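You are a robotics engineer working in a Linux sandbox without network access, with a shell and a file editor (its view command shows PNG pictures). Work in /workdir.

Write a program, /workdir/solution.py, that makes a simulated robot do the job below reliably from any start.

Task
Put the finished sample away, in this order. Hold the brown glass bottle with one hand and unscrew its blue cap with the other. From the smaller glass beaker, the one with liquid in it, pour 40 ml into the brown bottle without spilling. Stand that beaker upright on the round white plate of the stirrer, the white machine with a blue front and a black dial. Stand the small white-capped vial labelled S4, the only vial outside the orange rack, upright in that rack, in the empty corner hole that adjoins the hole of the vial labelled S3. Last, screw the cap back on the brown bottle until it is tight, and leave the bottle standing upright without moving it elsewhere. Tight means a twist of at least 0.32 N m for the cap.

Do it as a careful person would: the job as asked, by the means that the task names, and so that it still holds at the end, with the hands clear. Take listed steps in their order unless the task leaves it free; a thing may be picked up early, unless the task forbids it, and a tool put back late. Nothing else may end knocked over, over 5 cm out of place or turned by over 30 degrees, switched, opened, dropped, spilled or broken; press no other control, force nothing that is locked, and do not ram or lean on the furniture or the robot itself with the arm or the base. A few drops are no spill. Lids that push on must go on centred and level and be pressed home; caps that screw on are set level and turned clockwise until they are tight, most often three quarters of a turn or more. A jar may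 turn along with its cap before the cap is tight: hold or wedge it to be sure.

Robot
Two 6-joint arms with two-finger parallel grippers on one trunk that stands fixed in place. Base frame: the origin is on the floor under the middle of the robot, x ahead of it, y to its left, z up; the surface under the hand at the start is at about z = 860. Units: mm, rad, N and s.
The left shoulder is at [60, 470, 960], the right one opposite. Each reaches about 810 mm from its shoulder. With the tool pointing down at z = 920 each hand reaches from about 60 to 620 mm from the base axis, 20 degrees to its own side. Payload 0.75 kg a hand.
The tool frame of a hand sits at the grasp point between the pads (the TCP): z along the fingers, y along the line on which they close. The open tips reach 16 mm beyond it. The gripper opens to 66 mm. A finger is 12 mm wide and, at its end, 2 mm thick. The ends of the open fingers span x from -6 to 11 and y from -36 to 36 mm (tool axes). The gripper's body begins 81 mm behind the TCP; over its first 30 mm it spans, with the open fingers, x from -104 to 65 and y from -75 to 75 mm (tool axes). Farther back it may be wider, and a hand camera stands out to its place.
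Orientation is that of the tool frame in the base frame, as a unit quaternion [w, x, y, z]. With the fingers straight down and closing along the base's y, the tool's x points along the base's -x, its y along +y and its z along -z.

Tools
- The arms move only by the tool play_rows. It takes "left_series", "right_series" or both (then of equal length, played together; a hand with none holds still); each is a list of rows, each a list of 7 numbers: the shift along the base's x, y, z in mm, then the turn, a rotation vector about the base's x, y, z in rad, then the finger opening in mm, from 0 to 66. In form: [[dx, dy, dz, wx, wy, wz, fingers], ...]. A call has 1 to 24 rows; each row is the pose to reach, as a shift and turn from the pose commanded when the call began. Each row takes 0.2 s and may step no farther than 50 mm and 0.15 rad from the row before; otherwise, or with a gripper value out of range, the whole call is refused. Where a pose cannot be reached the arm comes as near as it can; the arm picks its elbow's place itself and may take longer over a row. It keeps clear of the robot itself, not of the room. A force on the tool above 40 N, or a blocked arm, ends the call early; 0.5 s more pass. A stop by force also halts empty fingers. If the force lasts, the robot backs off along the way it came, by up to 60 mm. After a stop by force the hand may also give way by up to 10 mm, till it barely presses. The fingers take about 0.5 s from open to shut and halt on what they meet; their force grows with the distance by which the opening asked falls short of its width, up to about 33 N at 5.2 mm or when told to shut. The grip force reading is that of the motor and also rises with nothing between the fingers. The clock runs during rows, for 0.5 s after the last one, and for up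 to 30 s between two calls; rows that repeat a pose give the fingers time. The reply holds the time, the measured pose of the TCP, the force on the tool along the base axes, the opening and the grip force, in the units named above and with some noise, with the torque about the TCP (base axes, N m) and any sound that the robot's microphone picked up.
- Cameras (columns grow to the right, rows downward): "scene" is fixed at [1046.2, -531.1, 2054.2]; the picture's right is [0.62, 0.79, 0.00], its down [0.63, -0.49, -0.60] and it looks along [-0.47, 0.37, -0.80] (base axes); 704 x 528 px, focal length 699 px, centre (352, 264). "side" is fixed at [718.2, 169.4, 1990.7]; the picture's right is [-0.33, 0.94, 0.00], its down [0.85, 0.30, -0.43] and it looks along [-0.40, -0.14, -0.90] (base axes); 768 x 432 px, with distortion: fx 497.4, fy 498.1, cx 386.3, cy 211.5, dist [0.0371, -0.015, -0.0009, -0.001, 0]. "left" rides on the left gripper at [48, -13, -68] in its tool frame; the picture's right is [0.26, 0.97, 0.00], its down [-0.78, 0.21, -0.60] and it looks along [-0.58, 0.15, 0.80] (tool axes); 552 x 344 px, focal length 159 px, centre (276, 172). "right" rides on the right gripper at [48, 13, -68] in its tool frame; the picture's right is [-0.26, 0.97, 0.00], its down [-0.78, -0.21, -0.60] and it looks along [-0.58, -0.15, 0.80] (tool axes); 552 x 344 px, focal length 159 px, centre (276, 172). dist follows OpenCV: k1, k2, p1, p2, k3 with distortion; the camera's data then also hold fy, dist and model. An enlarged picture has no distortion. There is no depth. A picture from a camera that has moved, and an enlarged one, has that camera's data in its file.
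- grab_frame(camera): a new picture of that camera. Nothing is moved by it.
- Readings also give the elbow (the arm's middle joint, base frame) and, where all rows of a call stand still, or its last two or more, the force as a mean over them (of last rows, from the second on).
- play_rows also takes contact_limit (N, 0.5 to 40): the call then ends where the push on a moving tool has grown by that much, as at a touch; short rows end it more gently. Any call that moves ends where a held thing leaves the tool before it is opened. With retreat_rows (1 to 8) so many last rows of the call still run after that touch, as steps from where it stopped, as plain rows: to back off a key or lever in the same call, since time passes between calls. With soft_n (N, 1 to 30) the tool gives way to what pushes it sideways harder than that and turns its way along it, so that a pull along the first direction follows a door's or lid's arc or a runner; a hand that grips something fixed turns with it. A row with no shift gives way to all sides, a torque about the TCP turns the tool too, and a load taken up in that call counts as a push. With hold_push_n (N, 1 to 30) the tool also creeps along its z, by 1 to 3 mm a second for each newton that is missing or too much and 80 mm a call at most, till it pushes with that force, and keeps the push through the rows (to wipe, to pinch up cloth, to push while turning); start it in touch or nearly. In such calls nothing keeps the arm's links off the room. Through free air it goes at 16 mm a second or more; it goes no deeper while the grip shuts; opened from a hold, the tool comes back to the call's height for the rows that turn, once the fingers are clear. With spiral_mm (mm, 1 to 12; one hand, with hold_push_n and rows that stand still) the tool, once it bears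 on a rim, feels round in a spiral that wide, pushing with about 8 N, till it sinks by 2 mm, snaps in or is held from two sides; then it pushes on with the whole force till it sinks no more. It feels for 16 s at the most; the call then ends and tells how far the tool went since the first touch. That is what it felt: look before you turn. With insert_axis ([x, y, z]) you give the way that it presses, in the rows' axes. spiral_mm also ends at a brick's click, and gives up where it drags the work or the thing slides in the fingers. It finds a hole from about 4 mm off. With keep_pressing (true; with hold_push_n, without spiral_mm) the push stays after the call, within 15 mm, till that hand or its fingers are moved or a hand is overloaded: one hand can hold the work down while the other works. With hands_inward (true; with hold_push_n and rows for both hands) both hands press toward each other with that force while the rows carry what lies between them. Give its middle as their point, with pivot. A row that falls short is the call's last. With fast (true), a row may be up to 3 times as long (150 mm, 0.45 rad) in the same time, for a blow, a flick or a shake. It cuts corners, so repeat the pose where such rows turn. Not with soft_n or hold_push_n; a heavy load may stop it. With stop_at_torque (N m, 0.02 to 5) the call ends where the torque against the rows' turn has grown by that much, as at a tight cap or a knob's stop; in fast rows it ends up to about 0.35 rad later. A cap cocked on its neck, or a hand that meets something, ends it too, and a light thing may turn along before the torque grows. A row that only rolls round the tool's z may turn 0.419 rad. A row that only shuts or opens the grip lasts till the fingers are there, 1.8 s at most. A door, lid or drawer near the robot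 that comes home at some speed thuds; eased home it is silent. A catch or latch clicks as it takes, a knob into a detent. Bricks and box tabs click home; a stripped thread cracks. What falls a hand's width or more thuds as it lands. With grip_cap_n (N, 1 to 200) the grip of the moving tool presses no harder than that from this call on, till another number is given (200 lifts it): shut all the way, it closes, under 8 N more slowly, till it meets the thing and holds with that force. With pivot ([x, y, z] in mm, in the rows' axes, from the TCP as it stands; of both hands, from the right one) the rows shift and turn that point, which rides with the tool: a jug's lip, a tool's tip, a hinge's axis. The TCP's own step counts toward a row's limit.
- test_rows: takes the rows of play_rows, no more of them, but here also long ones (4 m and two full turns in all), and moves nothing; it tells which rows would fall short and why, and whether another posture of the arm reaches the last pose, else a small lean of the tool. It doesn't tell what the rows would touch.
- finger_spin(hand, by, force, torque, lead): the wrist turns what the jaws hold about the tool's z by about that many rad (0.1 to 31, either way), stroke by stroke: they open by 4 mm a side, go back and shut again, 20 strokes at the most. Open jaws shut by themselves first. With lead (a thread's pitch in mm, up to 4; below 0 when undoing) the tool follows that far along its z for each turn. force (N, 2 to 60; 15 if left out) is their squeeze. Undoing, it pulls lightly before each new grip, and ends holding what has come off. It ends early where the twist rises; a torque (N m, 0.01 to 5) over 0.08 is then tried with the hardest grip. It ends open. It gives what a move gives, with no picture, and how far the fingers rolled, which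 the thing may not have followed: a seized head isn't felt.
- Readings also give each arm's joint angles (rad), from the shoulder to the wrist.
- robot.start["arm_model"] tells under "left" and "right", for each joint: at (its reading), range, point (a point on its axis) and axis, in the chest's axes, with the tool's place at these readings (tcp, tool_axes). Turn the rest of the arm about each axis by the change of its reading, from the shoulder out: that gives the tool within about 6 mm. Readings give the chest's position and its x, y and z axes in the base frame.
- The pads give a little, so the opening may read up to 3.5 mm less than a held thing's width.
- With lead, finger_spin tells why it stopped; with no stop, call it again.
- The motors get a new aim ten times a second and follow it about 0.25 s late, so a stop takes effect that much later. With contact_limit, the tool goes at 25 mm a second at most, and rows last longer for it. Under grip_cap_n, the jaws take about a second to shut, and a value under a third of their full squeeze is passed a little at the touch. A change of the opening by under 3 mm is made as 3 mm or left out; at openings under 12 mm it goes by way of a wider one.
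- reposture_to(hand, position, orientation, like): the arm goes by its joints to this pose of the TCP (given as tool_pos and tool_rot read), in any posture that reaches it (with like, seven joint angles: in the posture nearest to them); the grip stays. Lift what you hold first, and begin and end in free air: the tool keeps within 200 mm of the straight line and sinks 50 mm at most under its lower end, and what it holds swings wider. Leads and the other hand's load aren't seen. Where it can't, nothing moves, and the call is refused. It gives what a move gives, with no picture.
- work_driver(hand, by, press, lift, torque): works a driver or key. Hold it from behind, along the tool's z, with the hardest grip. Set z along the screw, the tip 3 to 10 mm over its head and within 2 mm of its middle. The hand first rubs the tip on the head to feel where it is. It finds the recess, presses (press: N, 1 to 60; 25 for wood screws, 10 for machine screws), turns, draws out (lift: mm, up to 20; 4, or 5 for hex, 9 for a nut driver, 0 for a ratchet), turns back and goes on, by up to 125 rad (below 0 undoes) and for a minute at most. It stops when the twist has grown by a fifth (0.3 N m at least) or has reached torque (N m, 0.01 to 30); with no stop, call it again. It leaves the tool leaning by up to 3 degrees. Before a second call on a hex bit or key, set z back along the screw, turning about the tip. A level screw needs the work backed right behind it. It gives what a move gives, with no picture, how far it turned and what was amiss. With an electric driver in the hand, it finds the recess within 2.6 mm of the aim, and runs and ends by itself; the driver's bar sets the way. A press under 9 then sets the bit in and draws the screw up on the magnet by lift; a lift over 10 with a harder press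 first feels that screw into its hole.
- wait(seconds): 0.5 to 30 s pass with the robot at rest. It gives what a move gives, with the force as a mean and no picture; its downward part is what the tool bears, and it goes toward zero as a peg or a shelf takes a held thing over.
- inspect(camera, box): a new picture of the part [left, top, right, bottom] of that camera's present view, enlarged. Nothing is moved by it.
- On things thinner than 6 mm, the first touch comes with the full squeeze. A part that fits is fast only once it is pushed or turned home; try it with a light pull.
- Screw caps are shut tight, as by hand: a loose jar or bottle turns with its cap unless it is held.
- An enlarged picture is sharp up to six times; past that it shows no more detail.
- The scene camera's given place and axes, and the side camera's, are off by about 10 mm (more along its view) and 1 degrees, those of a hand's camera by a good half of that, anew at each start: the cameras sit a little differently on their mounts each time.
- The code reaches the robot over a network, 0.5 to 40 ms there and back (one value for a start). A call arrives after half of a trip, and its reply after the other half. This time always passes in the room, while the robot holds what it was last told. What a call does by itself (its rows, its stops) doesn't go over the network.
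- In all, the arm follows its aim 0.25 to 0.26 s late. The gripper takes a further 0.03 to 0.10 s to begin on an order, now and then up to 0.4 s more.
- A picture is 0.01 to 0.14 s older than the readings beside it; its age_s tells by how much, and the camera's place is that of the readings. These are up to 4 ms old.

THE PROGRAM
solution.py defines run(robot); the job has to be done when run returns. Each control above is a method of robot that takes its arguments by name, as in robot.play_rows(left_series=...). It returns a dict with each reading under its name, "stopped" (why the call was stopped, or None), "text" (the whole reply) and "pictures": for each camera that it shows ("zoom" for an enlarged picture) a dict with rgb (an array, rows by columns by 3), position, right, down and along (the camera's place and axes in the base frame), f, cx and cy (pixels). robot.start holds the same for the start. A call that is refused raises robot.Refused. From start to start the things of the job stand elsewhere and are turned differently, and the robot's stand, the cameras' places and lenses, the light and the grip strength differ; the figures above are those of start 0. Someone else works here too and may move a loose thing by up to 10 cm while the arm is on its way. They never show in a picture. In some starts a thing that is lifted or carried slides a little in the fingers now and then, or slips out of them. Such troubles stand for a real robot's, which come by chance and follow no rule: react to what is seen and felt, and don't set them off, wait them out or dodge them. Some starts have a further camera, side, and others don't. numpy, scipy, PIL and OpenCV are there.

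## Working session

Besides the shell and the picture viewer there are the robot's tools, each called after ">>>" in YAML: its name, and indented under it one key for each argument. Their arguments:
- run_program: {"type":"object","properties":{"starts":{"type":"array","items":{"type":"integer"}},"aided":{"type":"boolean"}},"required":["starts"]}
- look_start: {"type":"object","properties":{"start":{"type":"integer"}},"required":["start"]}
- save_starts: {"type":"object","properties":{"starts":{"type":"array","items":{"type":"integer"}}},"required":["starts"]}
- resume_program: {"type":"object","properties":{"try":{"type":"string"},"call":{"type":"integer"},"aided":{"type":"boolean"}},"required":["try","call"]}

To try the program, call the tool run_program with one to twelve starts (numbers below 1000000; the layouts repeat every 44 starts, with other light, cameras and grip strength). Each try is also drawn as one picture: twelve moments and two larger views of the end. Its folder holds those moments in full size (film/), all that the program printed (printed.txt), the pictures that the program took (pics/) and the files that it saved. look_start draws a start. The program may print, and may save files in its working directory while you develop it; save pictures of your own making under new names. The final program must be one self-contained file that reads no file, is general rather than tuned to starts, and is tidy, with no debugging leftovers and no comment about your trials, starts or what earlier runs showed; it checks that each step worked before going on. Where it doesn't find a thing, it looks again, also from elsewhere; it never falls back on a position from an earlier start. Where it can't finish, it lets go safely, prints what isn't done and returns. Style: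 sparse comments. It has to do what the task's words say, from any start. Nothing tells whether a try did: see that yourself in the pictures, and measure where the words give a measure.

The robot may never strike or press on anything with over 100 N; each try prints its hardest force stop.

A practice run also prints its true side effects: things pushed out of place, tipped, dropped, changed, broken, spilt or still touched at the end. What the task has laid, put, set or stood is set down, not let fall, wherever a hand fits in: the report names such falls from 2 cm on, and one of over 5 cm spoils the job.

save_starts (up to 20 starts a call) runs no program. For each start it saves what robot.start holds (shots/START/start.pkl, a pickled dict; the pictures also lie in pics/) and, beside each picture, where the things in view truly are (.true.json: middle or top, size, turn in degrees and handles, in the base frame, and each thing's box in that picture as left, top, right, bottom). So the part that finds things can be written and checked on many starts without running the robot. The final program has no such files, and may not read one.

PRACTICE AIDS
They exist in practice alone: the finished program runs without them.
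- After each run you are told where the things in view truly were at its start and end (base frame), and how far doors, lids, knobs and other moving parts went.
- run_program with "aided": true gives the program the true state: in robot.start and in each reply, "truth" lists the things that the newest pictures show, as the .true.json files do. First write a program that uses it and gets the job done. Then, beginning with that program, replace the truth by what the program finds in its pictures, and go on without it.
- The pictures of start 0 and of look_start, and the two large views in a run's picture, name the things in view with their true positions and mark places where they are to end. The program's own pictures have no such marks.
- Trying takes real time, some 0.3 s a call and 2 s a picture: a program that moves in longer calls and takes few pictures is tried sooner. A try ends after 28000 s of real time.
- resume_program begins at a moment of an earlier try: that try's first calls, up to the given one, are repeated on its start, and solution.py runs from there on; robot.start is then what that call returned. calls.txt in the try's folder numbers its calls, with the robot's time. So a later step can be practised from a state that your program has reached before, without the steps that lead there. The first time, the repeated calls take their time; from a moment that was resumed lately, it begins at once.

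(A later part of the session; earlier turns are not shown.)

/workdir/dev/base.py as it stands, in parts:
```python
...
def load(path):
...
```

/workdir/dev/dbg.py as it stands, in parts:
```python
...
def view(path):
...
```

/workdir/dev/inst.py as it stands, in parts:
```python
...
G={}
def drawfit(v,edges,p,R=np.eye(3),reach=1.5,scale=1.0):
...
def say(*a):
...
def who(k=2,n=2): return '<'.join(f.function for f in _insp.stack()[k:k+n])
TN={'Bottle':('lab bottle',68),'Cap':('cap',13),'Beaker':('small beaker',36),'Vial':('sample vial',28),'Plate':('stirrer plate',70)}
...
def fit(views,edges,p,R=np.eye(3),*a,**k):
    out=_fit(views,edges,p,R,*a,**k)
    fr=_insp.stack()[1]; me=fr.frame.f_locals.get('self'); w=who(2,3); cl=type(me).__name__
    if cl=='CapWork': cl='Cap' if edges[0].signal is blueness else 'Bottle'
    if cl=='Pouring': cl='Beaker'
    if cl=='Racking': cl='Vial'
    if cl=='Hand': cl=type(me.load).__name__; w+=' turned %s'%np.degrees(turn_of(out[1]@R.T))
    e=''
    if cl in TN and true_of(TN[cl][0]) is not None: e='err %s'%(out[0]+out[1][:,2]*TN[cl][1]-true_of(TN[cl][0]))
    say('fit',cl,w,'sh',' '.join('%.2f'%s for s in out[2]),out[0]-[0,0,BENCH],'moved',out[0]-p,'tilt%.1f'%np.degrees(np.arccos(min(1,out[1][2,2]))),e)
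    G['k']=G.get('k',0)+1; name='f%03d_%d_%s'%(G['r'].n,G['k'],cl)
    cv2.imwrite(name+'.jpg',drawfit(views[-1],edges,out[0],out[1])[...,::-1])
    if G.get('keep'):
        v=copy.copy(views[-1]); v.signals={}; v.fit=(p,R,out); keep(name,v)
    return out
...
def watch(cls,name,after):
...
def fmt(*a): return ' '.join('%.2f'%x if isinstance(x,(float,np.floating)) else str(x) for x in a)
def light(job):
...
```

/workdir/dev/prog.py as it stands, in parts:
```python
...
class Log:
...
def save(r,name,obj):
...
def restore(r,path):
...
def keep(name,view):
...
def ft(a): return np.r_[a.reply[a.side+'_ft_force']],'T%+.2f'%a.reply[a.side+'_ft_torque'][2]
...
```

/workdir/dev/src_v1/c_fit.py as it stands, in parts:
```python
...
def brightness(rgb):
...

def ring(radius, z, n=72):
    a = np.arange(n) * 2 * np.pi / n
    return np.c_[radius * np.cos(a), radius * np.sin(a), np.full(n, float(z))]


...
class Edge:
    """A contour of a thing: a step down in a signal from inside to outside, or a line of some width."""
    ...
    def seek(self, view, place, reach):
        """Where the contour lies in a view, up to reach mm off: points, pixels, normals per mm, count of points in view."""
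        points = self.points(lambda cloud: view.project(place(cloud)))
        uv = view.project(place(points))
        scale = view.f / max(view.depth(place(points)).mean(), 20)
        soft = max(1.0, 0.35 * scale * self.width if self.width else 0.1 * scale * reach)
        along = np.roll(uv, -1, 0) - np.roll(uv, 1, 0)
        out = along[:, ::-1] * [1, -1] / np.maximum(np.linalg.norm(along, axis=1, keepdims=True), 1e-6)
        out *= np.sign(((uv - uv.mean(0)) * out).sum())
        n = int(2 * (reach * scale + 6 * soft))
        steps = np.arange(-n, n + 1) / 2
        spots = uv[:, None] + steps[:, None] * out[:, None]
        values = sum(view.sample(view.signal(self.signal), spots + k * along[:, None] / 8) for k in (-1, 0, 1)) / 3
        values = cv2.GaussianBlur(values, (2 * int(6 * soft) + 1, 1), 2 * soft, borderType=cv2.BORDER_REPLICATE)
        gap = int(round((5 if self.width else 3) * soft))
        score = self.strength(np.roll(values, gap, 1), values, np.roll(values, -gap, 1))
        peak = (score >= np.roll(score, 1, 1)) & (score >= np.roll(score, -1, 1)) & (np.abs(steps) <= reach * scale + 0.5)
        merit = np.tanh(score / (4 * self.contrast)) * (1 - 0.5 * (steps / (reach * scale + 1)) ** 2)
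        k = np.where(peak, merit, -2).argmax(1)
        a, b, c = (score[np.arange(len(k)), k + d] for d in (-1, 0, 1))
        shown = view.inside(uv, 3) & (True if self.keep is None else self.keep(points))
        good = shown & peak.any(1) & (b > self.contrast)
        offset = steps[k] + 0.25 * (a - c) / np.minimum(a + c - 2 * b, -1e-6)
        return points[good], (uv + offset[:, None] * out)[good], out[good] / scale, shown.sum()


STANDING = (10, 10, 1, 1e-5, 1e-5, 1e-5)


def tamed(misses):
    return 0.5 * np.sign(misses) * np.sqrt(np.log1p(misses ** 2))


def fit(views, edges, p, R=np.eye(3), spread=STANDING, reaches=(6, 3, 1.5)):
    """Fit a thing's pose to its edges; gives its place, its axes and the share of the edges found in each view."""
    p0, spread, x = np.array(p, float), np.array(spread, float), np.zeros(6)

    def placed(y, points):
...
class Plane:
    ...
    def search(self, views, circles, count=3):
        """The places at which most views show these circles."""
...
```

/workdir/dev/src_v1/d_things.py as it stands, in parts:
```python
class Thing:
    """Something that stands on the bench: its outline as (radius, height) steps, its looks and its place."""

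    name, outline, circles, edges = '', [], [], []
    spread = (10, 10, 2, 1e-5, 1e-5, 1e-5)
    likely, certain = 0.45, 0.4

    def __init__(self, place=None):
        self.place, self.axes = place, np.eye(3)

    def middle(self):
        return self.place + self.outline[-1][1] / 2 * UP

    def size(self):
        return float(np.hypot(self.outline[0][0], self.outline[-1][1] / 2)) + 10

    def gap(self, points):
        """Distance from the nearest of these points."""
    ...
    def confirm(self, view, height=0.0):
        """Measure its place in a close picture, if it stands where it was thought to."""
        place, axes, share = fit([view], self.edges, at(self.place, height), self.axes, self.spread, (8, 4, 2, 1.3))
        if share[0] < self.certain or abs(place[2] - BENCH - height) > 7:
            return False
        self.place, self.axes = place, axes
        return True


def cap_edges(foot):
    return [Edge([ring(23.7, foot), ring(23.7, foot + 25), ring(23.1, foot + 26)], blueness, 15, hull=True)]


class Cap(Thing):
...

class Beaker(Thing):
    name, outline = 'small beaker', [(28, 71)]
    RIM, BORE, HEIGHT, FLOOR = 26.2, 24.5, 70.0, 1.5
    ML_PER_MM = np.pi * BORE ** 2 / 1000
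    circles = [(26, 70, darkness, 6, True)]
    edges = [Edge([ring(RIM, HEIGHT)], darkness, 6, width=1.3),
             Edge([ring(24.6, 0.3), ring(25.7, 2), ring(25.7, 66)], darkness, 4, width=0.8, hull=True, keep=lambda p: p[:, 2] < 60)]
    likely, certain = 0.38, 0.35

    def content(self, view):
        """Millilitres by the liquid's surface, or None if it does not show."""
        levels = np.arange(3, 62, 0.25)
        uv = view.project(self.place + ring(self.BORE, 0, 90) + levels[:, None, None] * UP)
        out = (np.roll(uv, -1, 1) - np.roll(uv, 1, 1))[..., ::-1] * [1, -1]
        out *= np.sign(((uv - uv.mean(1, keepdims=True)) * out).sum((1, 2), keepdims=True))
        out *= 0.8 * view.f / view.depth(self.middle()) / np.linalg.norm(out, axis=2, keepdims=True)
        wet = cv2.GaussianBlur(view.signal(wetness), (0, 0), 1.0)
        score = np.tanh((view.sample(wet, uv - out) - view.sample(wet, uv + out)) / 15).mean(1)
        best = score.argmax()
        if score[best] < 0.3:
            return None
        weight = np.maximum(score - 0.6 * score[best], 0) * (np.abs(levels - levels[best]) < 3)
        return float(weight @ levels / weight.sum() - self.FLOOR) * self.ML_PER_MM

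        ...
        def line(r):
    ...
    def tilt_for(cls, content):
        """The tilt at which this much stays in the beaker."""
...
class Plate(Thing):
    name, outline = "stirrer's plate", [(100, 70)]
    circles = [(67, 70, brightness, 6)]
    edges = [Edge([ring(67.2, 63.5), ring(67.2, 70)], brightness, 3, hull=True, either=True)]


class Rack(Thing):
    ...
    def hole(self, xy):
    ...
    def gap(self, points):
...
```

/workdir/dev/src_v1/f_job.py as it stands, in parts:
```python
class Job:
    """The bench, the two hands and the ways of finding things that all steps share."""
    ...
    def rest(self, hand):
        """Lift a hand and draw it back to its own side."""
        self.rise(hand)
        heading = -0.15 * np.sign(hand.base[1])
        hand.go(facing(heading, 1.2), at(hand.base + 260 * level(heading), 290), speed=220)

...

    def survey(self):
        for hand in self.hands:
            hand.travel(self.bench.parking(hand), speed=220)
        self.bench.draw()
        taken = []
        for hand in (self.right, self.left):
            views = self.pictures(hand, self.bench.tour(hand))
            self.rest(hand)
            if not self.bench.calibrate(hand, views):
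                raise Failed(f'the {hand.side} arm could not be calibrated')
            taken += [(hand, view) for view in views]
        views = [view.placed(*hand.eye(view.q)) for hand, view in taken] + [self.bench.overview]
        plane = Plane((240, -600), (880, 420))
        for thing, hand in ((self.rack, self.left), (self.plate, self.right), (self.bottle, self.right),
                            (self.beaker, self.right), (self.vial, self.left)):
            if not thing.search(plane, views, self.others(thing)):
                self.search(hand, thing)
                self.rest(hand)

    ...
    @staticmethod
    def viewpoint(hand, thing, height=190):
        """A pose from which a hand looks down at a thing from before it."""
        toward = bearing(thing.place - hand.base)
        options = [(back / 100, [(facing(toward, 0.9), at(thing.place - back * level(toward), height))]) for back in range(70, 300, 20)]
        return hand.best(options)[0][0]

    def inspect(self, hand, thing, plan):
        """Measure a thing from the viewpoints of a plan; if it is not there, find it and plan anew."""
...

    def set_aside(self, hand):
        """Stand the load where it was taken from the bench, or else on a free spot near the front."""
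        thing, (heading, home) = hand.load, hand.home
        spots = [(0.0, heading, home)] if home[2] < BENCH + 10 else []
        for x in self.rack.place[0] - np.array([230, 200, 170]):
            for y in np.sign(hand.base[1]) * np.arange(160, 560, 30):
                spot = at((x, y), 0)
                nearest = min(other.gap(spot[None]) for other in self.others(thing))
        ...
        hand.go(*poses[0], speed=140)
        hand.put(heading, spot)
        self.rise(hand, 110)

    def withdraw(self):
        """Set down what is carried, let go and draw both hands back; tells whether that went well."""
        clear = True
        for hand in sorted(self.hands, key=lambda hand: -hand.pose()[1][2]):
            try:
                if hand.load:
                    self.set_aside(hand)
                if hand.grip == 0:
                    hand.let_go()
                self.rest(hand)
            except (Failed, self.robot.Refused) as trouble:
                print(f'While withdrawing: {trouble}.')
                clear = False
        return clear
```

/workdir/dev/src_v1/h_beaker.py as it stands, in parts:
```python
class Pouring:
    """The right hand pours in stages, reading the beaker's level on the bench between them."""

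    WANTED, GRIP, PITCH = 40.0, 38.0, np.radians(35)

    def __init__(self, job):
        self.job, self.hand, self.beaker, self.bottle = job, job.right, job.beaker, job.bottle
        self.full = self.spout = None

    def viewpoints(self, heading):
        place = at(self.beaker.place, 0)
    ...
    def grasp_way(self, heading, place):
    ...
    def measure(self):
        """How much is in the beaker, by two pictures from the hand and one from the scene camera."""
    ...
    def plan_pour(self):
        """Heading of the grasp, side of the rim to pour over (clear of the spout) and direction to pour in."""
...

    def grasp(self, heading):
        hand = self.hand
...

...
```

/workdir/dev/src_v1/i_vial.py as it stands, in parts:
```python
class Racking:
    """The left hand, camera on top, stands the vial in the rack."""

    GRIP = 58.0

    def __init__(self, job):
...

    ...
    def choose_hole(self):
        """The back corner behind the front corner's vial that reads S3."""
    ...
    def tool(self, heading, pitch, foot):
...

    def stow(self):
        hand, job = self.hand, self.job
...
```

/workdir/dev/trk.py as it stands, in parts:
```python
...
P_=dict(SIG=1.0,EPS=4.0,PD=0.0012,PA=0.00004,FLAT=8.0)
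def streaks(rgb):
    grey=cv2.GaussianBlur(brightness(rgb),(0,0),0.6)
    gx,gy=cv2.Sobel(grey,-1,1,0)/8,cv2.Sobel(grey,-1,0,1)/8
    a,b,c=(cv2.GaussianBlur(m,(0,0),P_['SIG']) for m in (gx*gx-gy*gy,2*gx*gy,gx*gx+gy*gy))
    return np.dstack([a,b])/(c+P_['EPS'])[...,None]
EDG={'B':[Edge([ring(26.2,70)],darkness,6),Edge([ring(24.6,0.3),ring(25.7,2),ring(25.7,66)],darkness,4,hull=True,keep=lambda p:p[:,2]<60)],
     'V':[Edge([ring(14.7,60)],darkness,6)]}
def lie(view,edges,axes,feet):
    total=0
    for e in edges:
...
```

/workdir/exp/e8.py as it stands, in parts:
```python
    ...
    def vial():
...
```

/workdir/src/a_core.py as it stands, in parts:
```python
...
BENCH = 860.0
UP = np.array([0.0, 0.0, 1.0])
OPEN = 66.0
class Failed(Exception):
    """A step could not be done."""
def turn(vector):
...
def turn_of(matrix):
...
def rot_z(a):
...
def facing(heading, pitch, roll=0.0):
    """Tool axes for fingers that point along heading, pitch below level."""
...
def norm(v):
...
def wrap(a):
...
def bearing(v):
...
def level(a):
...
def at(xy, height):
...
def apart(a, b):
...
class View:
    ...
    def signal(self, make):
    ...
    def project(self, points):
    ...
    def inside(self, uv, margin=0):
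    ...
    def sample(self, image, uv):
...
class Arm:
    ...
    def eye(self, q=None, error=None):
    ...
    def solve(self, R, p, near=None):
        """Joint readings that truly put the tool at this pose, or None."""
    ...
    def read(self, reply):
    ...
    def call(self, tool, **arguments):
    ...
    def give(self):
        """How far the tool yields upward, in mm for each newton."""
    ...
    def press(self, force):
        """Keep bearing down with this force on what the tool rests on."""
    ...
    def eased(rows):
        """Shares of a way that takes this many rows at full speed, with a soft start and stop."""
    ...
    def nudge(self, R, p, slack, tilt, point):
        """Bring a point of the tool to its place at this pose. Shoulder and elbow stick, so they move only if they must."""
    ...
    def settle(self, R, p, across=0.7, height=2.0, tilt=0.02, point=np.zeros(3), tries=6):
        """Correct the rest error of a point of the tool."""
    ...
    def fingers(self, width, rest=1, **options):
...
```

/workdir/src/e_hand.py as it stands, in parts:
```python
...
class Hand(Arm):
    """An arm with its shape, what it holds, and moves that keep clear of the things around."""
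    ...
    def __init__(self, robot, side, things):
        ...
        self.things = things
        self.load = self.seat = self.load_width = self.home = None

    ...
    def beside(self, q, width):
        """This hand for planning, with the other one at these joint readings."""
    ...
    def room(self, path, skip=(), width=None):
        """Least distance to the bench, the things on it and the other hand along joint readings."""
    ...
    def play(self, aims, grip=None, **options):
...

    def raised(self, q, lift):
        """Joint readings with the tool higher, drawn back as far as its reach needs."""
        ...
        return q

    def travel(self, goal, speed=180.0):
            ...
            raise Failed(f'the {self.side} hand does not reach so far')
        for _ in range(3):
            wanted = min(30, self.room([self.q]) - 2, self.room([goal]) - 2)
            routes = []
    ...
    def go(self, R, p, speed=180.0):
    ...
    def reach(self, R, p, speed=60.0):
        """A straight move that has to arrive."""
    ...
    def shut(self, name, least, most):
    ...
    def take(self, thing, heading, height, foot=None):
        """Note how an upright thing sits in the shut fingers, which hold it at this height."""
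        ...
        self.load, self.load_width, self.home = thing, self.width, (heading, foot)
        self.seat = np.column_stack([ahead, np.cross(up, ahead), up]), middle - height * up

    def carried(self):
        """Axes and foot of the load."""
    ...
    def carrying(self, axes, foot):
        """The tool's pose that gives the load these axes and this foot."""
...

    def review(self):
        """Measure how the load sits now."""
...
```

```bash
cd /workdir; python3 - <<'EOF'
def sub(f,a,b):
    s=open(f).read(); assert s.count(a)==1,(f,a,s.count(a)); open(f,'w').write(s.replace(a,b))
def cut(f,a,b,new):
    s=open(f).read(); assert s.count(a)==1,(f,a); i=s.index(a); j=len(s) if b is None else s.index(b,i); open(f,'w').write(s[:i]+new+s[j:])
f='src/c_fit.py'
sub(f,"""def ring(radius, z, n=72):""",'''def streaks(rgb):
    """The direction of the slope of brightness, as a vector at twice its angle."""
    grey = cv2.GaussianBlur(brightness(rgb), (0, 0), 0.6)
    x, y = cv2.Sobel(grey, -1, 1, 0) / 8, cv2.Sobel(grey, -1, 0, 1) / 8
    a, b, power = (cv2.GaussianBlur(image, (0, 0), 1.0) for image in (x * x - y * y, 2 * x * y, x * x + y * y))
    return np.dstack([a, b]) / (power + 4)[..., None]


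def ring(radius, z, n=72):''')
sub(f,"""        return points[good], (uv + offset[:, None] * out)[good], out[good] / scale, shown.sum()
""",'''        return points[good], (uv + offset[:, None] * out)[good], out[good] / scale, shown.sum()

    def alignment(self, view, axes, feet):
        """For each foot, how well the contour runs along the picture's lines. One seen edge-on counts less."""
        points = self.points(lambda cloud: view.project(feet.mean(0) + cloud @ axes.T))
        uv = view.project(feet[:, None] + points @ axes.T)
        x, y = (np.roll(uv, -1, 1) - np.roll(uv, 1, 1)).transpose(2, 0, 1)
        a, b = view.sample(view.signal(streaks), uv).transpose(2, 0, 1)
        length = np.hypot(x, y) + 1e-6
        along = (a * (y * y - x * x) - 2 * b * x * y) / length ** 2 * view.inside(uv, 1)
        width = np.abs((uv[..., 0] * y - uv[..., 1] * x).sum(1)) / length.sum(1)
        return along[:, slice(None) if self.keep is None else self.keep(points)].mean(1) * np.minimum(1, 0.6 + width / 20)
''')
f='src/d_things.py'
sub(f,"""    likely, certain = 0.45, 0.4
""","""    likely, certain = 0.45, 0.4
    sway = 1e-5
""")
sub(f,"""        self.place, self.axes = place, axes
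        return True
""",'''        self.place, self.axes = place, axes
        return True

    def follow(self, view, axes, foot):
        """Its axes and foot between the fingers, from a view in the tool's frame and what they last were."""
        seen, turned, share = fit([view], self.edges, foot, axes, (4, 0.7, 4, 1e-5, self.sway, 1e-5), (8, 4, 2, 1.3))
        return (turned, seen) if share[0] > 0.8 * self.certain else (axes, foot)
''')
cut(f,"def cap_edges(foot):","class Beaker(Thing):",'''def cap_edge(foot, keep=None):
    return Edge([ring(23.7, foot), ring(23.7, foot + 25), ring(23.1, foot + 26)], blueness, 15, hull=True, keep=keep)


class Cap(Thing):
    name, outline = 'blue cap', [(23.5, 26)]
    circles, edges = [(23, 26, blueness, 25)], [cap_edge(0)]
    sway = 0.1
    SEATED, LOOSE = 116.0, 120.0

    @staticmethod
    def from_below(view, foot):
        """Foot and tilt of a cap that is about at this foot, seen from under its rim."""
        near = level(bearing(view.p - foot))
        edges = [cap_edge(0, lambda p: p[:, 2] > 2), Edge([ring(23.5, 0, 90)], darkness, 8, keep=lambda p: p @ near > 12)]
        fits = [fit([view], edges, foot + up * UP, spread=(3, 3, 5, 0.03, 0.03, 1e-5), reaches=(6, 3, 1.5, 1.0)) for up in (-6, 0, 6)]
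        foot, axes, share = max(fits, key=lambda found: found[2][0])
        if share[0] < 0.4:
            raise Failed('the cap does not show over the bottle')
        return foot, np.arccos(min(axes[2, 2], 1))


class Bottle(Thing):
    name = 'brown bottle'
    MOUTH = 136.0
    BODY = [Edge([ring(35, 3), ring(35, 88), ring(17.5, 113)], darkness, 15, hull=True, keep=lambda p: p[:, 2] < 110)]
    NECK = [Edge([ring(17.5, 113), ring(17.5, MOUTH)], darkness, 12, hull=True, keep=lambda p: p[:, 2] > 116)]
    likely = 0.8

    def __init__(self):
        super().__init__()
        self.wear_cap(True)

    def wear_cap(self, capped):
        self.capped = capped
        self.outline = [(35, 92), (28, 106), (23.5, 146) if capped else (17.5, self.MOUTH)]
        self.edges = self.BODY + ([cap_edge(Cap.SEATED)] if capped else self.NECK)
        self.circles = [(35, 88, darkness, 30), (23, 142, blueness, 25) if capped else (35, 2, darkness, 30)]

    def confirm(self, view, height=0.0):
        """Also notes, by the colour of its top, whether it wears the cap."""
        capped, top = self.capped, view.project(self.place + ring(8, 130, 12))
        if view.inside(top).all():
            self.wear_cap(np.median(view.sample(view.signal(blueness), top[None])) > 25)
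        found = super().confirm(view, height)
        if not found:
            self.wear_cap(capped)
        return found


''')
sub(f,"""    def content(self, view):""",'''    def follow(self, view, axes, foot):
        """Clear glass has faint edges, so every way of sliding is tried: turn, drop, depth, side shift, side lean."""
        def seat(x):
            swing = turn(np.radians([x[4], x[0], 0]))
            up = swing @ axes[:, 2]
            return swing @ axes, swing @ foot - np.outer(x[1], up) + np.outer(x[2], np.cross([0, 1, 0], up)) + [0, x[3], 0]

        def misfit(x):
            aligned = np.mean([edge.alignment(view, *seat(x)) for edge in self.edges], axis=0)
            return 4e-5 * x[0] ** 2 + 0.0012 * x[2] ** 2 + 0.004 * (x[3] ** 2 + x[4] ** 2) - aligned

        def refined(x):
            return minimize(lambda y: misfit(y)[0], x, method='Nelder-Mead',
                            options=dict(initial_simplex=np.vstack([x, x + np.eye(5)]), xatol=0.1, fatol=1e-3))

        drops, depths = np.mgrid[-9:42, -9:10].reshape(2, -1)
        turns = np.arange(-46, 19, 2)
        misfits = np.array([misfit([a, drops, depths, 0, 0]) for a in turns])
        i, j = np.unravel_index(misfits.argmin(), misfits.shape)
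        best = refined(np.array([turns[i], drops[j], depths[j], 0, 0], float))
        if best.fun > min(-0.25, misfit(np.zeros(5))[0] - 0.08) or (abs(best.x[0]) < 3 and norm(best.x[1:3]) < 3):
            return axes, foot
        turned, feet = seat(best.x)
        return turned, feet[0]

    def content(self, view):''')

f='src/e_hand.py'
sub(f,"self.load = self.seat = self.load_width = self.home = None","self.load = self.seat = self.first_seat = self.load_width = self.home = None")
cut(f,"    def raised(self, q, lift):","        for _ in range(3):\n            wanted",'''    def raised(self, q, lift, stretch=575):
        """Joint readings with the tool higher, drawn back as far as its reach needs."""
        R, p = self.pose(q)
        for back in np.arange(0, 200, 10):
            higher = self.solve(R, p + lift * UP - back * level(q[0]), q)
            if higher is not None and self.stretch(higher) < max(stretch, self.stretch(q) + 2):
                return higher
        return q

    def rise(self, height=200):
        """Go up, at first as straight as the arm can."""
        for most, stretch, speed in ((32, 596, 60), (np.inf, 575, 120)):
            lift = min(most, BENCH + height - self.pose()[1][2])
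            if lift > 8:
                self.reach(*self.pose(self.raised(self.q, lift, stretch)), speed)

    def travel(self, goal, speed=180.0):
        """Go to joint readings, over whatever is in the way."""
        if goal is None or self.room([goal]) < -3:
            raise Failed(f'the {self.side} hand has no room or reach')
''')
sub(f,"""        self.seat = np.column_stack([ahead, np.cross(up, ahead), up]), middle - height * up
""","""        self.seat = self.first_seat = np.column_stack([ahead, np.cross(up, ahead), up]), middle - height * up
""")
cut(f,"    def review(self):",None,'''    def review(self, limit=np.inf):
        """Measure how the load sits now; gives how far it has slid since it was taken, which may not pass the limit."""
        view, (R, p) = self.look(), self.pose()
        self.seat = self.load.follow(view.placed(R.T @ view.R, R.T @ (view.p - p)), *self.seat)
        axes, foot = (now - first for now, first in zip(self.seat, self.first_seat))
        slid = max(norm(foot), norm(foot + self.load.outline[-1][1] * axes[:, 2]))
        if slid > limit:
            raise Failed(f'the {self.load.name} has slid in the fingers')
        return slid

    def hover(self, axes, foot, across, height=2.5, tries=6):
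        """Bring the load to rest with these axes at this foot."""
        return self.settle(*self.carrying(axes, foot), across, height, point=self.seat[1], tries=tries)

    def ease(self, axes, foot):
        """Move the load up or down in steps, till it is at this foot or held up; gives the way that is left."""
        height = self.carried()[1][2]
        way, stuck, strain = np.sign(foot[2] - height), 0.0, np.zeros(6)
        for _ in range(30):
            if way * (foot[2] - height) < 1.5:
                break
            self.nudge(*self.carrying(axes, np.r_[foot[:2], height + 3 * way]), [0.25, 0.25, 1.0], 0.03, self.seat[1])
            moved = way * (self.carried()[1][2] - height)
            height += way * moved
            stuck, strain = (0.0, 0.0) if moved > 2 else (stuck + 3 - moved, strain + self.aim - self.q - self.lag)
            if stuck > 2.5 + 2 * self.give():
                self.play([self.q + self.lag - s * strain for s in (0.5, 1)])
                self.aim = self.q
                break
        return way * (foot[2] - height)

    def put(self, heading, foot):
        """Set the load down and open the fingers."""
        axes = rot_z(heading)
        self.review()
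        self.reach(*self.carrying(axes, foot + 12 * UP))
        self.hover(axes, foot + 10 * UP, across=2.0, height=3.0, tries=3)
        self.ease(axes, foot - 15 * UP)
        self.let_go()

    def let_go(self, opening=OPEN):
        if self.load:
            self.load.place, self.load = self.carried()[1], None
        if self.push.any():
            self.press(0)
        self.play([self.q + 0.3 * self.lag])
        self.fingers(opening, rest=2)
''')

f='src/f_job.py'
cut(f,"        self.rise(hand)\n        heading = -0.15","    def survey(self):",'''        hand.rise()
        heading = -0.15 * np.sign(hand.base[1])
        hand.go(facing(heading, 1.2), at(hand.base + 260 * level(heading), 290), speed=220)

''')
sub(f,"""        self.rise(hand)
        if thing.place is not None:""","""        hand.rise()
        if thing.place is not None:""")
sub(f,"""    def set_aside(self, hand):""",'''    def look_at(self, hand, thing):
        self.inspect(hand, thing, lambda: ([self.viewpoint(hand, thing)],))

    def verify(self, hand, thing, foot, within):
        """Make sure that a thing stands at this foot; if it is not seen there, look for it on the bench."""
        height = foot[2] - BENCH
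        thing.place = at(thing.place, height)

        def seen(look):
            return thing.confirm(look(thing.middle(), thing.size() + 20), height) and apart(thing.place, foot) < within

        there = seen(hand.look)
        if not there:
            hand.rise()
            hand.go(*self.viewpoint(hand, thing, height + 150))
            there = seen(hand.look)
        self.rest(hand)
        if not there and not seen(self.bench.zoom):
            self.search(hand, thing)
            raise Failed(f'the {thing.name} is not in its place')

    def set_aside(self, hand):''')
sub(f,"def viewpoint(hand, thing, height=190):","def viewpoint(hand, thing, height=200):")
cut(f,"        hand.put(heading, spot)\n",None,'''        hand.put(heading, spot)
        hand.rise(110)

    def withdraw(self):
        """Set down what is carried, let go and draw both hands back; tells whether that went well."""
        clear = True
        for hand in sorted(self.hands, key=lambda hand: hand.push.any()):
            try:
                if hand.load:
                    hand.rise(hand.pose()[1][2] - BENCH + 32)
                    self.set_aside(hand)
                elif hand.grip == 0 and hand.width > 10:
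                    hand.let_go(hand.width + 11)
                self.rest(hand)
                hand.fingers(OPEN, rest=0)
            except (Failed, self.robot.Refused) as trouble:
                print(f'While withdrawing: {trouble}.')
                clear = False
        return clear
''')
EOF
cat > src/g_bottle.py <<'EOF'


class CapWork:
    """One hand holds the bottle by its shoulder, the other works the cap."""

    HOLD, GRIP, HOVER, LOOSELY = 102.0, 143.0, 144.0, 56.0

    def __init__(self, job):
        self.job, self.bottle, self.cap = job, job.bottle, job.cap
        self.holder = self.turner = self.pitch = self.ends = self.offset = None
        self.screwed = 0.0

    def strokes(self, hand):
        """The steepest pitch of a hand that allows long strokes, and the headings at their ends."""
        top = at(self.bottle.place, self.GRIP)
        toward = bearing(top - hand.base)
        for pitch in np.pi / 2 - np.array([0.0, 0.2, 0.35, 0.5, 0.62, 0.75]):
            longest, run = [], []
            for heading in toward + (np.arange(-2.9, 2.95, 0.1) if pitch > 1.5 else np.arange(-1.0, 1.05, 0.05)):
                q = hand.solve(facing(heading, pitch), top)
                free = q is not None and hand.stretch(q) < 580 and hand.room([q], [self.bottle], self.LOOSELY) > 2
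                run = run + [heading] if free else []
                longest = max(longest, run, key=len)
            if longest and longest[-1] - longest[0] > 1.05:
                middle, half = (longest[0] + longest[-1]) / 2, min((longest[-1] - longest[0]) / 2, 1.35)
                q = hand.solve(facing(middle, pitch), top + 32 * UP)
                if q is not None and hand.stretch(q) < 586:
                    return pitch, (middle - half, middle + half)
        raise Failed('the cap is out of reach')

    def picks(self, hand, pitch):
        """Ways for a hand to take the cap from the bench, with their costs."""
        place = self.cap.place
        for swerve in np.arange(-2.8, 2.9, 0.2) if pitch > 1.5 else np.arange(-0.8, 0.9, 0.2):
            heading = bearing(place - hand.base) + swerve
            yield abs(swerve) / 2, [(facing(heading, pitch), at(place, h)) for h in (75, 45, 22)], heading

    def plan(self, holder):
        """Cost, first pose, and the other hand's strokes of the best way for this hand to reach round the bottle."""
        place, ways = self.bottle.place, []
        for swerve in np.arange(-0.9, 0.95, 0.15):
            for pitch in (0.0, 0.15, 0.3, 0.4):
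                R = facing(bearing(place - holder.base) + swerve, pitch)
                poses = [(R, at(place, self.HOLD + 3) - s * R[:, 2]) for s in (75, 50, 25, 4)]
                ways.append((0.7 * abs(swerve) + 2 * pitch + holder.cost(poses, [self.bottle], OPEN), poses))
        best = np.inf, None, None
        for cost, poses in sorted(ways, key=lambda way: way[0])[:20]:
            if cost >= best[0]:
                break
            try:
                turner = holder.other.beside(holder.solve(*poses[-1]), 57)
                pitch, ends = self.strokes(turner)
                if self.cap.place is not None:
                    turner.best(self.picks(turner, pitch), [self.cap], OPEN)
            except Failed:
                continue
            cost += 3 * (np.pi / 2 - pitch) + 0.7 * (2.7 - ends[1] + ends[0])
            if cost < best[0]:
                best = cost, poses[0], (pitch, ends)
        return best

    def plan_hold(self):
        _, pose, strokes = self.plan(self.holder)
        if pose is None:
            raise Failed('the hands cannot both reach the bottle')
        return [self.job.viewpoint(self.holder, self.bottle), pose], pose[0], *strokes

    def hold(self):
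        for hand in self.job.hands:
            self.job.rest(hand)
        hand = self.holder = min(self.job.hands, key=lambda hand: self.plan(hand)[0])
        self.turner = hand.other
        hand.fingers(OPEN, rest=0)
        _, R, self.pitch, self.ends = self.job.inspect(hand, self.bottle, self.plan_hold)
        p = self.bottle.place + self.HOLD * UP - 4 * R[:, 2]
        hand.settle(R, p + 3 * UP - 66 * R[:, 2], across=2.0, tries=3)
        hand.reach(R, p + 3 * UP, speed=45)
        hand.settle(R, p, across=1.0, height=1.5, tries=4)
        hand.shut(self.bottle.name, 44, 65)
        self.mark(self.bottle.place)
        self.clasp(57)

    def clasp(self, least):
        """Have the holding hand low on the bottle's shoulder, which the opening tells, and bearing down."""
        hand, axis = self.holder, self.axis(0)
        for _ in range(3):
            if hand.width > least:
                self.mark(axis)
                return None if hand.push.any() else hand.press(12)
            R, p = hand.pose()
            p -= (60 - hand.width) / 1.3 * UP
            hand.let_go()
            hand.settle(R, p, across=1.0, height=1.2, tries=4)
            hand.shut(self.bottle.name, 44, 65)
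        raise Failed('the hand gets no hold on the bottle')

    def mark(self, place):
        self.offset = place - self.holder.pose()[1]

    def axis(self, height):
        """A point on the bottle's axis, which goes along with the holding hand."""
        return at(self.holder.pose()[1] + self.offset, height)

    def release(self):
        hand = self.holder
        self.bottle.place = self.axis(0)
        hand.let_go()
        R, p = hand.pose()
        hand.reach(R, p - 70 * R[:, 2] + 8 * UP)
        self.job.rest(hand)

    def stroke(self, by, **options):
        """Turn the hand about the cap's axis, anticlockwise from above."""
        hand = self.turner
        R, p = hand.pose()
        axis = R @ facing(0, self.pitch)[2]
        rows = int(np.ceil(abs(by) / (0.13 if self.pitch > 1.5 else 0.07)))
        return hand.along([(turn(s * by * axis) @ R, p) for s in np.arange(1, rows + 1) / rows], **options)

    def heading(self):
        """Where in its stroke the turning hand is."""
        middle = np.mean(self.ends)
        return middle + wrap(bearing(self.turner.pose()[0][:, 1]) - np.pi / 2 - middle)

    def regain(self, heading):
        """Open the turning hand and bring it round the cap to this heading."""
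        hand = self.turner
        if hand.grip != self.LOOSELY:
            hand.let_go(self.LOOSELY)
        for _ in range(3):
            if abs(heading - self.heading()) < 0.1:
                return
            self.stroke(heading - self.heading())
        raise Failed('the hand does not get round the cap')

    def grip(self, heading):
        """Take the cap anew at this heading."""
        self.regain(heading)
        self.turner.settle(facing(heading, self.pitch), self.axis(self.GRIP), across=0.9, height=1.5, tries=4)
        self.turner.shut(self.cap.name, 42, 49)
        self.clasp(53)

    def come_down(self):
        """Put the turning hand's open fingers round the cap on the bottle."""
        hand, R = self.turner, facing(np.mean(self.ends), self.pitch)
        hand.fingers(self.LOOSELY, rest=0)
        hand.go(R, self.axis(self.GRIP + 32))
        if not self.bottle.confirm(hand.look(self.bottle.middle(), self.bottle.size())):
            raise Failed('the cap does not show from above')
        self.mark(self.bottle.place)
        hand.settle(R, self.axis(self.GRIP + 22), across=1.5, height=4, tries=3)
        hand.reach(R, self.axis(self.GRIP), speed=35)

    def unscrew(self):
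        """Turn the cap till it follows a light pull, lift it off and stand it aside."""
        hand, middle = self.turner, np.mean(self.ends)
        turned = 0.0
        for enough in (8.0, 11.0, 15.0):
            while turned < enough:
                self.grip(self.ends[0])
                start = self.heading()
                self.stroke(self.ends[1] - start)
                turned += max(self.heading() - start, 0.5)
            self.grip(middle)
            hand.take(self.cap, middle, 15, self.axis(Cap.LOOSE))
            if hand.ease(rot_z(middle), self.axis(Cap.LOOSE + 13)) < 4:
                self.bottle.wear_cap(False)
                hand.reach(*hand.carrying(rot_z(middle), self.axis(Cap.LOOSE + 32)), speed=35)
                return self.job.set_aside(hand)
            hand.load = None
        raise Failed('the cap does not come off')

    def capped(self):
        """See that the bottle stands, and whether it wears its cap."""
        self.job.look_at(self.job.right, self.bottle)
        if self.bottle.capped:
            self.cap.place = None
        return self.bottle.capped

    def open(self):
        if self.bottle.capped:
            self.hold()
            self.come_down()
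            self.unscrew()
            self.job.rest(self.turner)
            self.release()
        if self.capped():
            raise Failed('the cap is still on the bottle')

    def plan_pick(self):
        poses, heading = self.turner.best(self.picks(self.turner, self.pitch), [self.cap], OPEN)
        return poses[:1], heading

    def pick_cap(self):
        hand = self.turner
        hand.fingers(OPEN, rest=0)
        _, heading = self.job.inspect(hand, self.cap, self.plan_pick)
        R, p = facing(heading, self.pitch), self.cap.place + 22 * UP
        hand.reach(R, p, speed=40)
        hand.settle(R, p, across=1.0, height=1.3)
        hand.shut(self.cap.name, 42, 49)
        self.cap.confirm(hand.look(self.cap.middle(), 35))
        hand.take(self.cap, heading, 15)
        hand.reach(R, p + 40 * UP)
        hand.review(10)

    def sight_neck(self):
        neck, _, share = fit([self.holder.look(self.axis(125), 35)], Bottle.NECK, self.axis(0),
                             spread=(4, 4, 4, 1e-5, 1e-5, 1e-5), reaches=(6, 3, 1.5, 1.0))
        if share[0] < 0.4:
            raise Failed("the bottle's neck does not show")
        self.mark(neck)

    def sight_cap(self, height):
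        return Cap.from_below(self.holder.look(self.axis(138), 45), self.axis(height))

    def centre(self, axes):
        """Bring the cap over the neck as the holding hand's camera sees them; gives its foot."""
        hand, foot = self.turner, self.axis(self.HOVER)
        hand.review(12)
        for _ in range(5):
            hand.hover(axes, foot, across=0.6)
            miss = self.axis(0) - at(self.sight_cap(self.HOVER)[0], 0)
            foot = at(hand.carried()[1] + miss, self.HOVER)
            if norm(miss) < 0.8:
                break
        return foot

    def refit(self):
        """Set the cap level on the neck."""
        hand, axes = self.turner, rot_z(np.mean(self.ends))
        self.pick_cap()
        self.sight_neck()
        hand.go(*hand.carrying(axes, self.axis(self.HOVER + 10)))
        for shift in (0, 1.5, -1.5, 0):
            foot = self.centre(axes) + shift * level(bearing(self.holder.pose()[0][:, 2]))
            if hand.ease(axes, at(foot, Cap.LOOSE - 8)) < 16:
                self.mark(hand.carried()[1])
                hand.let_go(self.LOOSELY)
                self.cap.place, self.screwed = None, 0.0
                return self.bottle.wear_cap(True)
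            hand.ease(axes, foot)
        raise Failed('the cap does not go over the neck')

    def twist(self):
        """The torque on the cap, from the part of the reading that the last joint gives."""
        hand = self.turner
        return abs(hand.pose()[0][:, 2] @ hand.reply[hand.side + '_ft_torque']) / np.sin(self.pitch)

    def firm(self):
        """Turn on in small steps; tells whether the twist gets well past what tight and the joint's friction come to."""
        twists = []
        while len(twists) < 12 and self.heading() > self.ends[0] - 0.1:
            self.stroke(-0.06)
            twists.append(self.twist())
            if self.turner.width > 42 and (twists[-1] > 0.75 or sum(twist > 0.6 for twist in twists) > 3):
                return True
        return False

    def tighten(self):
        limit = self.screwed + 14
        while self.screwed < limit:
            self.grip(self.ends[1])
            start = self.heading()
            tight = self.stroke(self.ends[0] - start, stop_at_torque=0.3) and self.firm()
            self.screwed += max(start - self.heading(), 0.7)
            if tight:
                return
        raise Failed('the cap does not get tight')

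    def close(self):
        job = self.job
        if not self.capped():
            job.look_at(min(job.hands, key=lambda hand: apart(hand.base, self.cap.place)), self.cap)
        self.hold()
        if self.bottle.capped:
            self.come_down()
        else:
            self.refit()
        self.tighten()
        self.regain(np.mean(self.ends))
        if self.screwed < 3.5 or self.sight_cap(Cap.SEATED)[1] > 0.12:
            self.unscrew()
            raise Failed('the cap sat askew')
        job.rest(self.turner)
        self.release()
        if not self.capped():
            raise Failed('the cap is not on the bottle')
        job.rest(job.right)
EOF
python3 - <<'EOF'
def sub(f,a,b):
    s=open(f).read(); assert s.count(a)==1,(f,a,s.count(a)); open(f,'w').write(s.replace(a,b))
def cut(f,a,b,new):
    s=open(f).read(); assert s.count(a)==1,(f,a); i=s.index(a); j=len(s) if b is None else s.index(b,i); open(f,'w').write(s[:i]+new+s[j:])
f='/workdir/src/h_beaker.py'
sub(f,"""    WANTED, GRIP, PITCH = 40.0, 38.0, np.radians(35)
""","""    WANTED, GRIP, PITCH, SLIDE = 40.0, 38.0, np.radians(35), 13.0
""")
sub(f,"""        self.full = self.spout = None
""","""        self.full = self.spout = None
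        self.offset = 0.0
""")
cut(f,"    def grasp(self, heading):",None,'''    def lift(self, heading):
        """Grasp the beaker and lift it a little."""
        hand, beaker = self.hand, self.beaker
        way = self.grasp_way(heading, beaker.place)
        hand.go(*way[0], speed=120)
        if not beaker.confirm(hand.look(beaker.middle(), beaker.size())):
            raise Failed('the beaker is no longer where it was')
        way = self.grasp_way(heading, beaker.place)
        hand.reach(*way[1])
        hand.settle(*way[1], across=2.0, height=3.0, tries=3)
        hand.reach(*way[3], speed=45)
        hand.settle(*way[3], across=1.2, height=2.0)
        hand.shut(beaker.name, 48, 56)
        hand.take(beaker, heading, self.GRIP)
        hand.reach(*hand.carrying(rot_z(heading), beaker.place + 40 * UP))
        hand.review(self.SLIDE)

    def back_off(self, heading):
        R, p = self.hand.pose()
        self.hand.reach(R, p - 48 * level(heading) + 24 * UP)
        self.hand.reach(R, p - 65 * level(heading) + 60 * UP, speed=100)

    def check_bottle(self):
        """The bottle has to show, through the beaker or to the scene camera, where it was measured."""
        bottle = self.bottle
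        for look in (self.hand.look, self.job.bench.zoom):
            place, _, share = fit([look(bottle.middle(), bottle.size())], bottle.edges, bottle.place, reaches=(8, 4, 2, 1.3))
            if share[0] > 0.25 and apart(place, bottle.place) < 7:
                return
        raise Failed('the bottle is not seen under the beaker')

    def tip(self, side, direction, start, end):
        """Tilt the beaker slowly over the bottle's mouth and back; gives the tilt reached, or None if it has slid."""
        hand, tilt = self.hand, start

        def pose(tilt, up=0.0):
            return hand.carrying(*self.pouring(side, direction, tilt, up))

        hand.go(*pose(0.5, 20), speed=140)
        hand.review(self.SLIDE)
        self.check_bottle()
        try:
            hand.along([pose(0.5 + s * (start - 0.5), 20 - 20 * s) for s in hand.eased(8)])
            slid = None
            for ahead in (0.33, 0.22, 0.12, 0.05, 0.0):
                if ahead and end - ahead < tilt + 0.04:
                    continue
                before, slid = slid, hand.review(self.SLIDE)
                if slid != before:
                    lip = hand.seat[1] + hand.seat[0] @ (Beaker.RIM * level(side) + Beaker.HEIGHT * UP)
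                    hand.line(*pose(tilt), speed=25)
                    hand.settle(*pose(tilt), across=1.5, height=2.5, point=lip, tries=4)
                goal = end - ahead - (0.017 if slid else 0)
                hand.along([pose(a) for a in np.linspace(tilt, goal, int(abs(goal - tilt) / 0.008) + 2)[1:]], rest=2)
                tilt = goal
            hand.call('wait', seconds=5)
            return None if hand.review() else np.arccos(hand.carried()[0][2, 2])
        finally:
            hand.along([pose(tilt + s * (0.5 - tilt), 20 * s ** 2) for s in hand.eased(10)])

    def pour(self):
        hand, reached = self.hand, None
        self.job.look_at(hand, self.bottle)
        for _ in range(6):
            content = self.measure()
            self.full = content if self.full is None else self.full
            missing = self.WANTED - (self.full - content)
            if missing < 1.5:
                return print(f'Poured {self.full - content:.1f} ml.')
            if reached is not None:
                self.offset = np.clip(reached - Beaker.tilt_for(content), -0.07, 0.07)
            aim = content - (missing - 7 if missing > 20 else missing - 0.3)
            heading, side, direction = self.plan_pour()
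            self.lift(heading)
            reached = self.tip(side, direction, Beaker.tilt_for(content) + self.offset - 0.1, Beaker.tilt_for(aim) + self.offset)
            home = hand.home[1]
            hand.go(*hand.carrying(rot_z(heading), home + 40 * UP), speed=140)
            hand.put(heading, home)
            self.back_off(heading)
        raise Failed('the amount is not right yet')

    def carry_to_plate(self):
        hand, job, plate = self.hand, self.job, self.job.plate
        job.look_at(hand, plate)
        job.inspect(hand, self.beaker, self.plan_look)
        home = self.beaker.place
        toward = bearing(home - hand.base)
        _, heading = hand.best([(abs(swerve), self.grasp_way(toward + swerve, home), toward + swerve)
                                for swerve in np.arange(-0.9, 1.0, 0.15)], [self.beaker], OPEN)
        self.lift(heading)
        hand.reach(*hand.carrying(rot_z(heading), home + 135 * UP), speed=100)
        heading, foot = bearing(plate.place - hand.base), plate.place + Plate.TOP * UP
        axes = rot_z(heading)
        hand.go(*hand.carrying(axes, foot + 65 * UP - 170 * level(heading)), speed=140)
        hand.review(self.SLIDE)
        hand.reach(*hand.carrying(axes, foot + 45 * UP - 30 * level(heading)), speed=90)
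        hand.put(heading, foot)
        self.back_off(heading)
        hand.reach(facing(heading, 0.9), hand.pose()[1] - 30 * level(heading) + 30 * UP, speed=100)

    def stand(self):
        plate = self.job.plate
        if apart(self.beaker.place, plate.place) > 60:
            self.carry_to_plate()
        self.job.verify(self.hand, self.beaker, plate.place + Plate.TOP * UP, 35)
''')
sub('/workdir/src/d_things.py',"""    name, outline = "stirrer's plate", [(100, 70)]
    circles = [(67, 70, brightness, 6)]
    edges = [Edge([ring(67.2, 63.5), ring(67.2, 70)], brightness, 3, hull=True, either=True)]
""","""    TOP = 70.0
    name, outline = "stirrer's plate", [(100, TOP)]
    circles = [(67, TOP, brightness, 6)]
    edges = [Edge([ring(67.2, TOP - 6.5), ring(67.2, TOP)], brightness, 3, hull=True, either=True)]
""")
f='/workdir/src/i_vial.py'
cut(f,"    def stow(self):",None,'''    def pick(self):
        hand = self.hand
        hand.rise()
        hand.fingers(46, rest=0)
        _, heading = self.job.inspect(hand, self.vial, self.plan_pick)
        R, p = self.tool(heading, self.pitch, self.vial.place)
        hand.reach(R, p, speed=40)
        hand.settle(R, p, across=1.0, height=1.5)
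        hand.shut(self.vial.name, 25, 32)
        self.vial.confirm(hand.look(self.vial.place + 60 * UP, 25))
        hand.take(self.vial, heading, 54)
        hand.reach(R, p + 30 * UP)
        hand.review(self.SLIDE)

    def insert(self, inward):
        """Lower the vial into its hole, trying a little nearer and farther if it meets the rack's top."""
        hand, axes, foot = self.hand, rot_z(inward), self.rack.hole(self.hole)
        hand.go(*hand.carrying(axes, foot + 72 * UP))
        hand.hover(axes, foot + 66 * UP, across=2.0, height=4, tries=3)
        hand.review(self.SLIDE)
        hand.reach(*hand.carrying(axes, foot + 30 * UP), speed=30)
        self.rack.confirm(hand.look(self.rack.middle(), 90))
        for shift in (0, 2.5, -2.5):
            foot = self.rack.hole(self.hole) + shift * level(inward)
            hand.review(self.SLIDE)
            hand.hover(axes, foot + 28 * UP, across=0.7)
            if hand.ease(axes, foot - 5 * UP) < 15:
                hand.let_go(37)
                R, p = hand.pose()
                return hand.reach(R, p + 35 * UP - 10 * level(inward), speed=40)
            hand.ease(axes, foot + 29 * UP)
        hand.reach(*hand.carrying(axes, foot + 60 * UP), speed=30)
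        raise Failed('the vial does not go into its hole')

    def stow(self):
        if self.hole is None:
            self.choose_hole()
        if self.rack.gap(self.vial.place[None]) > 0:
            _, inward, self.pitch = self.job.inspect(self.hand, self.rack, self.plan_insert)
            self.pick()
            self.insert(inward)
        foot = self.rack.hole(self.hole)
        self.vial.place = foot
        self.job.verify(self.hand, self.vial, foot, 6)
''')
sub(f,"    GRIP = 58.0\n","    GRIP, SLIDE = 58.0, 3.0\n")
EOF
cat > src/z_run.py <<'EOF'


def attempt(job, name, step, tries=7):
    """Do a step, starting it anew after a trouble; tells whether it is done."""
    for _ in range(tries):
        try:
            step()
            return True
        except Exception as trouble:
            print(f'Trouble in {name}: {trouble}.')
            if not (job.withdraw() or job.withdraw()):
                break
    return False


def run(robot):
    job = Job(robot)
    caps, pouring, racking = CapWork(job), Pouring(job), Racking(job)
    steps = [('finding the things', job.survey), ('opening the bottle', caps.open), ('pouring 40 ml', pouring.pour),
             ('standing the beaker on the stirrer', pouring.stand), ('standing vial S4 in the rack', racking.stow),
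             ('closing the bottle', caps.close)]
    for k, (name, step) in enumerate(steps):
        if not attempt(job, name, step):
            print('Not done: ' + ', '.join(name for name, _ in steps[k:]) + '.')
            return
    print('All done.')
EOF
cat > exp/f1.py <<'EOF'
watch(Hand,'shut',lambda s,o,*a:fmt(s.side,a[0],s.width,s.pose()[1]-[0,0,BENCH]))
watch(Hand,'ease',lambda s,o,*a:fmt(who(3,1),o,*ft(s),s.carried()[1]-[0,0,BENCH]))
watch(CapWork,'stroke',lambda s,o,*a:fmt(a[0],s.heading(),*ft(s.turner),'tw',s.twist(),s.turner.pose()[1]-[0,0,BENCH],'hw',s.holder.width,(o or '')[:60]) if s.turner.grip==0 else None)
watch(CapWork,'hold',lambda s,o,*a:fmt(s.holder.side,s.pitch,*s.ends,'w',s.holder.width))
watch(CapWork,'tighten',lambda s,o,*a:G.update(tw=round(s.twist(),2),screwed=round(s.screwed,1)) or fmt(s.screwed,s.twist()))
watch(Beaker,'content',lambda s,o,*a:fmt(o))
watch(Pouring,'plan_pour',lambda s,o,*a:fmt(*o,'spout',s.spout))
watch(Pouring,'tip',lambda s,o,*a:fmt(*np.degrees(a[2:]),o and np.degrees(o),'offset',np.degrees(s.offset)))
watch(Pouring,'measure',lambda s,o,*a:G.setdefault('ml',[]).append(round(o,1)) or fmt(o))
watch(Racking,'choose_hole',lambda s,o,*a:fmt(s.hole,s.rack.hole(s.hole)))
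watch(Bench,'calibrate',lambda s,o,*a:fmt(sum(x[0] is a[0] for x in s.sightings)))
watch(Job,'search',lambda s,o,*a:print('searched',a[1].name,G['r'].n) or fmt(a[1].name,a[1].place))
watch(Bottle,'confirm',lambda s,o,*a:fmt(o,s.capped,'blue',np.median(a[0].sample(a[0].signal(blueness),a[0].project(s.place+ring(8,130,12))[None]))))
_review=Hand.review
def review(s,limit=np.inf):
    old=s.seat; look=s.look; box=[]
    s.look=lambda *a:box.append(look(*a)) or box[-1]
    try: return _review(s,limit)
    finally:
        del s.look
        cl=type(s.load).__name__; ax,foot=s.carried(); t=G['r'].truth.get(TN[cl][0]); e=''
        if cl=='Vial': t=G['r'].vial
        if t: e=fmt('err',foot+ax[:,2]*TN[cl][1]-t['centre'],'tilt',np.degrees(np.arccos(min(1,ax[2,2]))),t.get('tilt'))
        say('review',cl,who(2,2),'same' if s.seat[1] is old[1] else fmt('NEW turn',np.degrees(turn_of(s.seat[0]@s.first_seat[0].T)),'foot',s.seat[1]-s.first_seat[1]),e)
        if cl=='Beaker':
            v=box[0]; v.signals={}; v.tool=s.pose(); v.seat=old; v.truth=t; name='f%03d_r_Beaker'%G['r'].n; keep(name,v)
            cv2.imwrite(name+'.jpg',drawfit(v,s.load.edges,foot,ax)[...,::-1])
Hand.review=review
RESUME=None
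def run(robot):
    r=G['r']=Log(robot); G['keep']=True
    if RESUME: k0,(job,caps,pouring,racking)=restore(r,RESUME)
    else: k0=0; job=Job(r); caps,pouring,racking=CapWork(job),Pouring(job),Racking(job)
    def survey():
        job.survey(); say(*[fmt(t.name,t.place) for t in job.things])
    steps=[survey,caps.open,pouring.pour,pouring.stand,racking.stow,caps.close]
    for k,step in list(enumerate(steps))[k0:]:
        say('=====',k,step.__name__)
        for _ in range(5):
            try: step(); break
            except Exception as e:
                say(traceback.format_exc()); print('FAIL',step.__name__,r.n,repr(e))
                if not isinstance(e,Failed): return
                if not (job.withdraw() or job.withdraw()): return
        else: return
        light(job); save(r,'s%d'%(k+1),(k+1,(job,caps,pouring,racking)))
    print('DONE',G.get('ml'),G.get('tw'),G.get('screwed'))
EOF
python3 - <<'EOF'
f='/workdir/dev/inst.py'; s=open(f).read()
s=s.replace("""    if cl=='CapWork':""","""    if cl=='NoneType': cl='Cap'
    if cl=='CapWork':""").replace("if cl=='Pouring': cl='Beaker'","if cl=='Pouring': cl='Bottle'").replace("    if cl=='Hand': cl=type(me.load).__name__; w+=' turned %s'%np.degrees(turn_of(out[1]@R.T))\n","")
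s=s.replace("if cl in TN and true_of","if cl in TN and 'follow' not in w and true_of")
open(f,'w').write(s)
EOF
tools/build.sh f1
```

```text
(no output)
```

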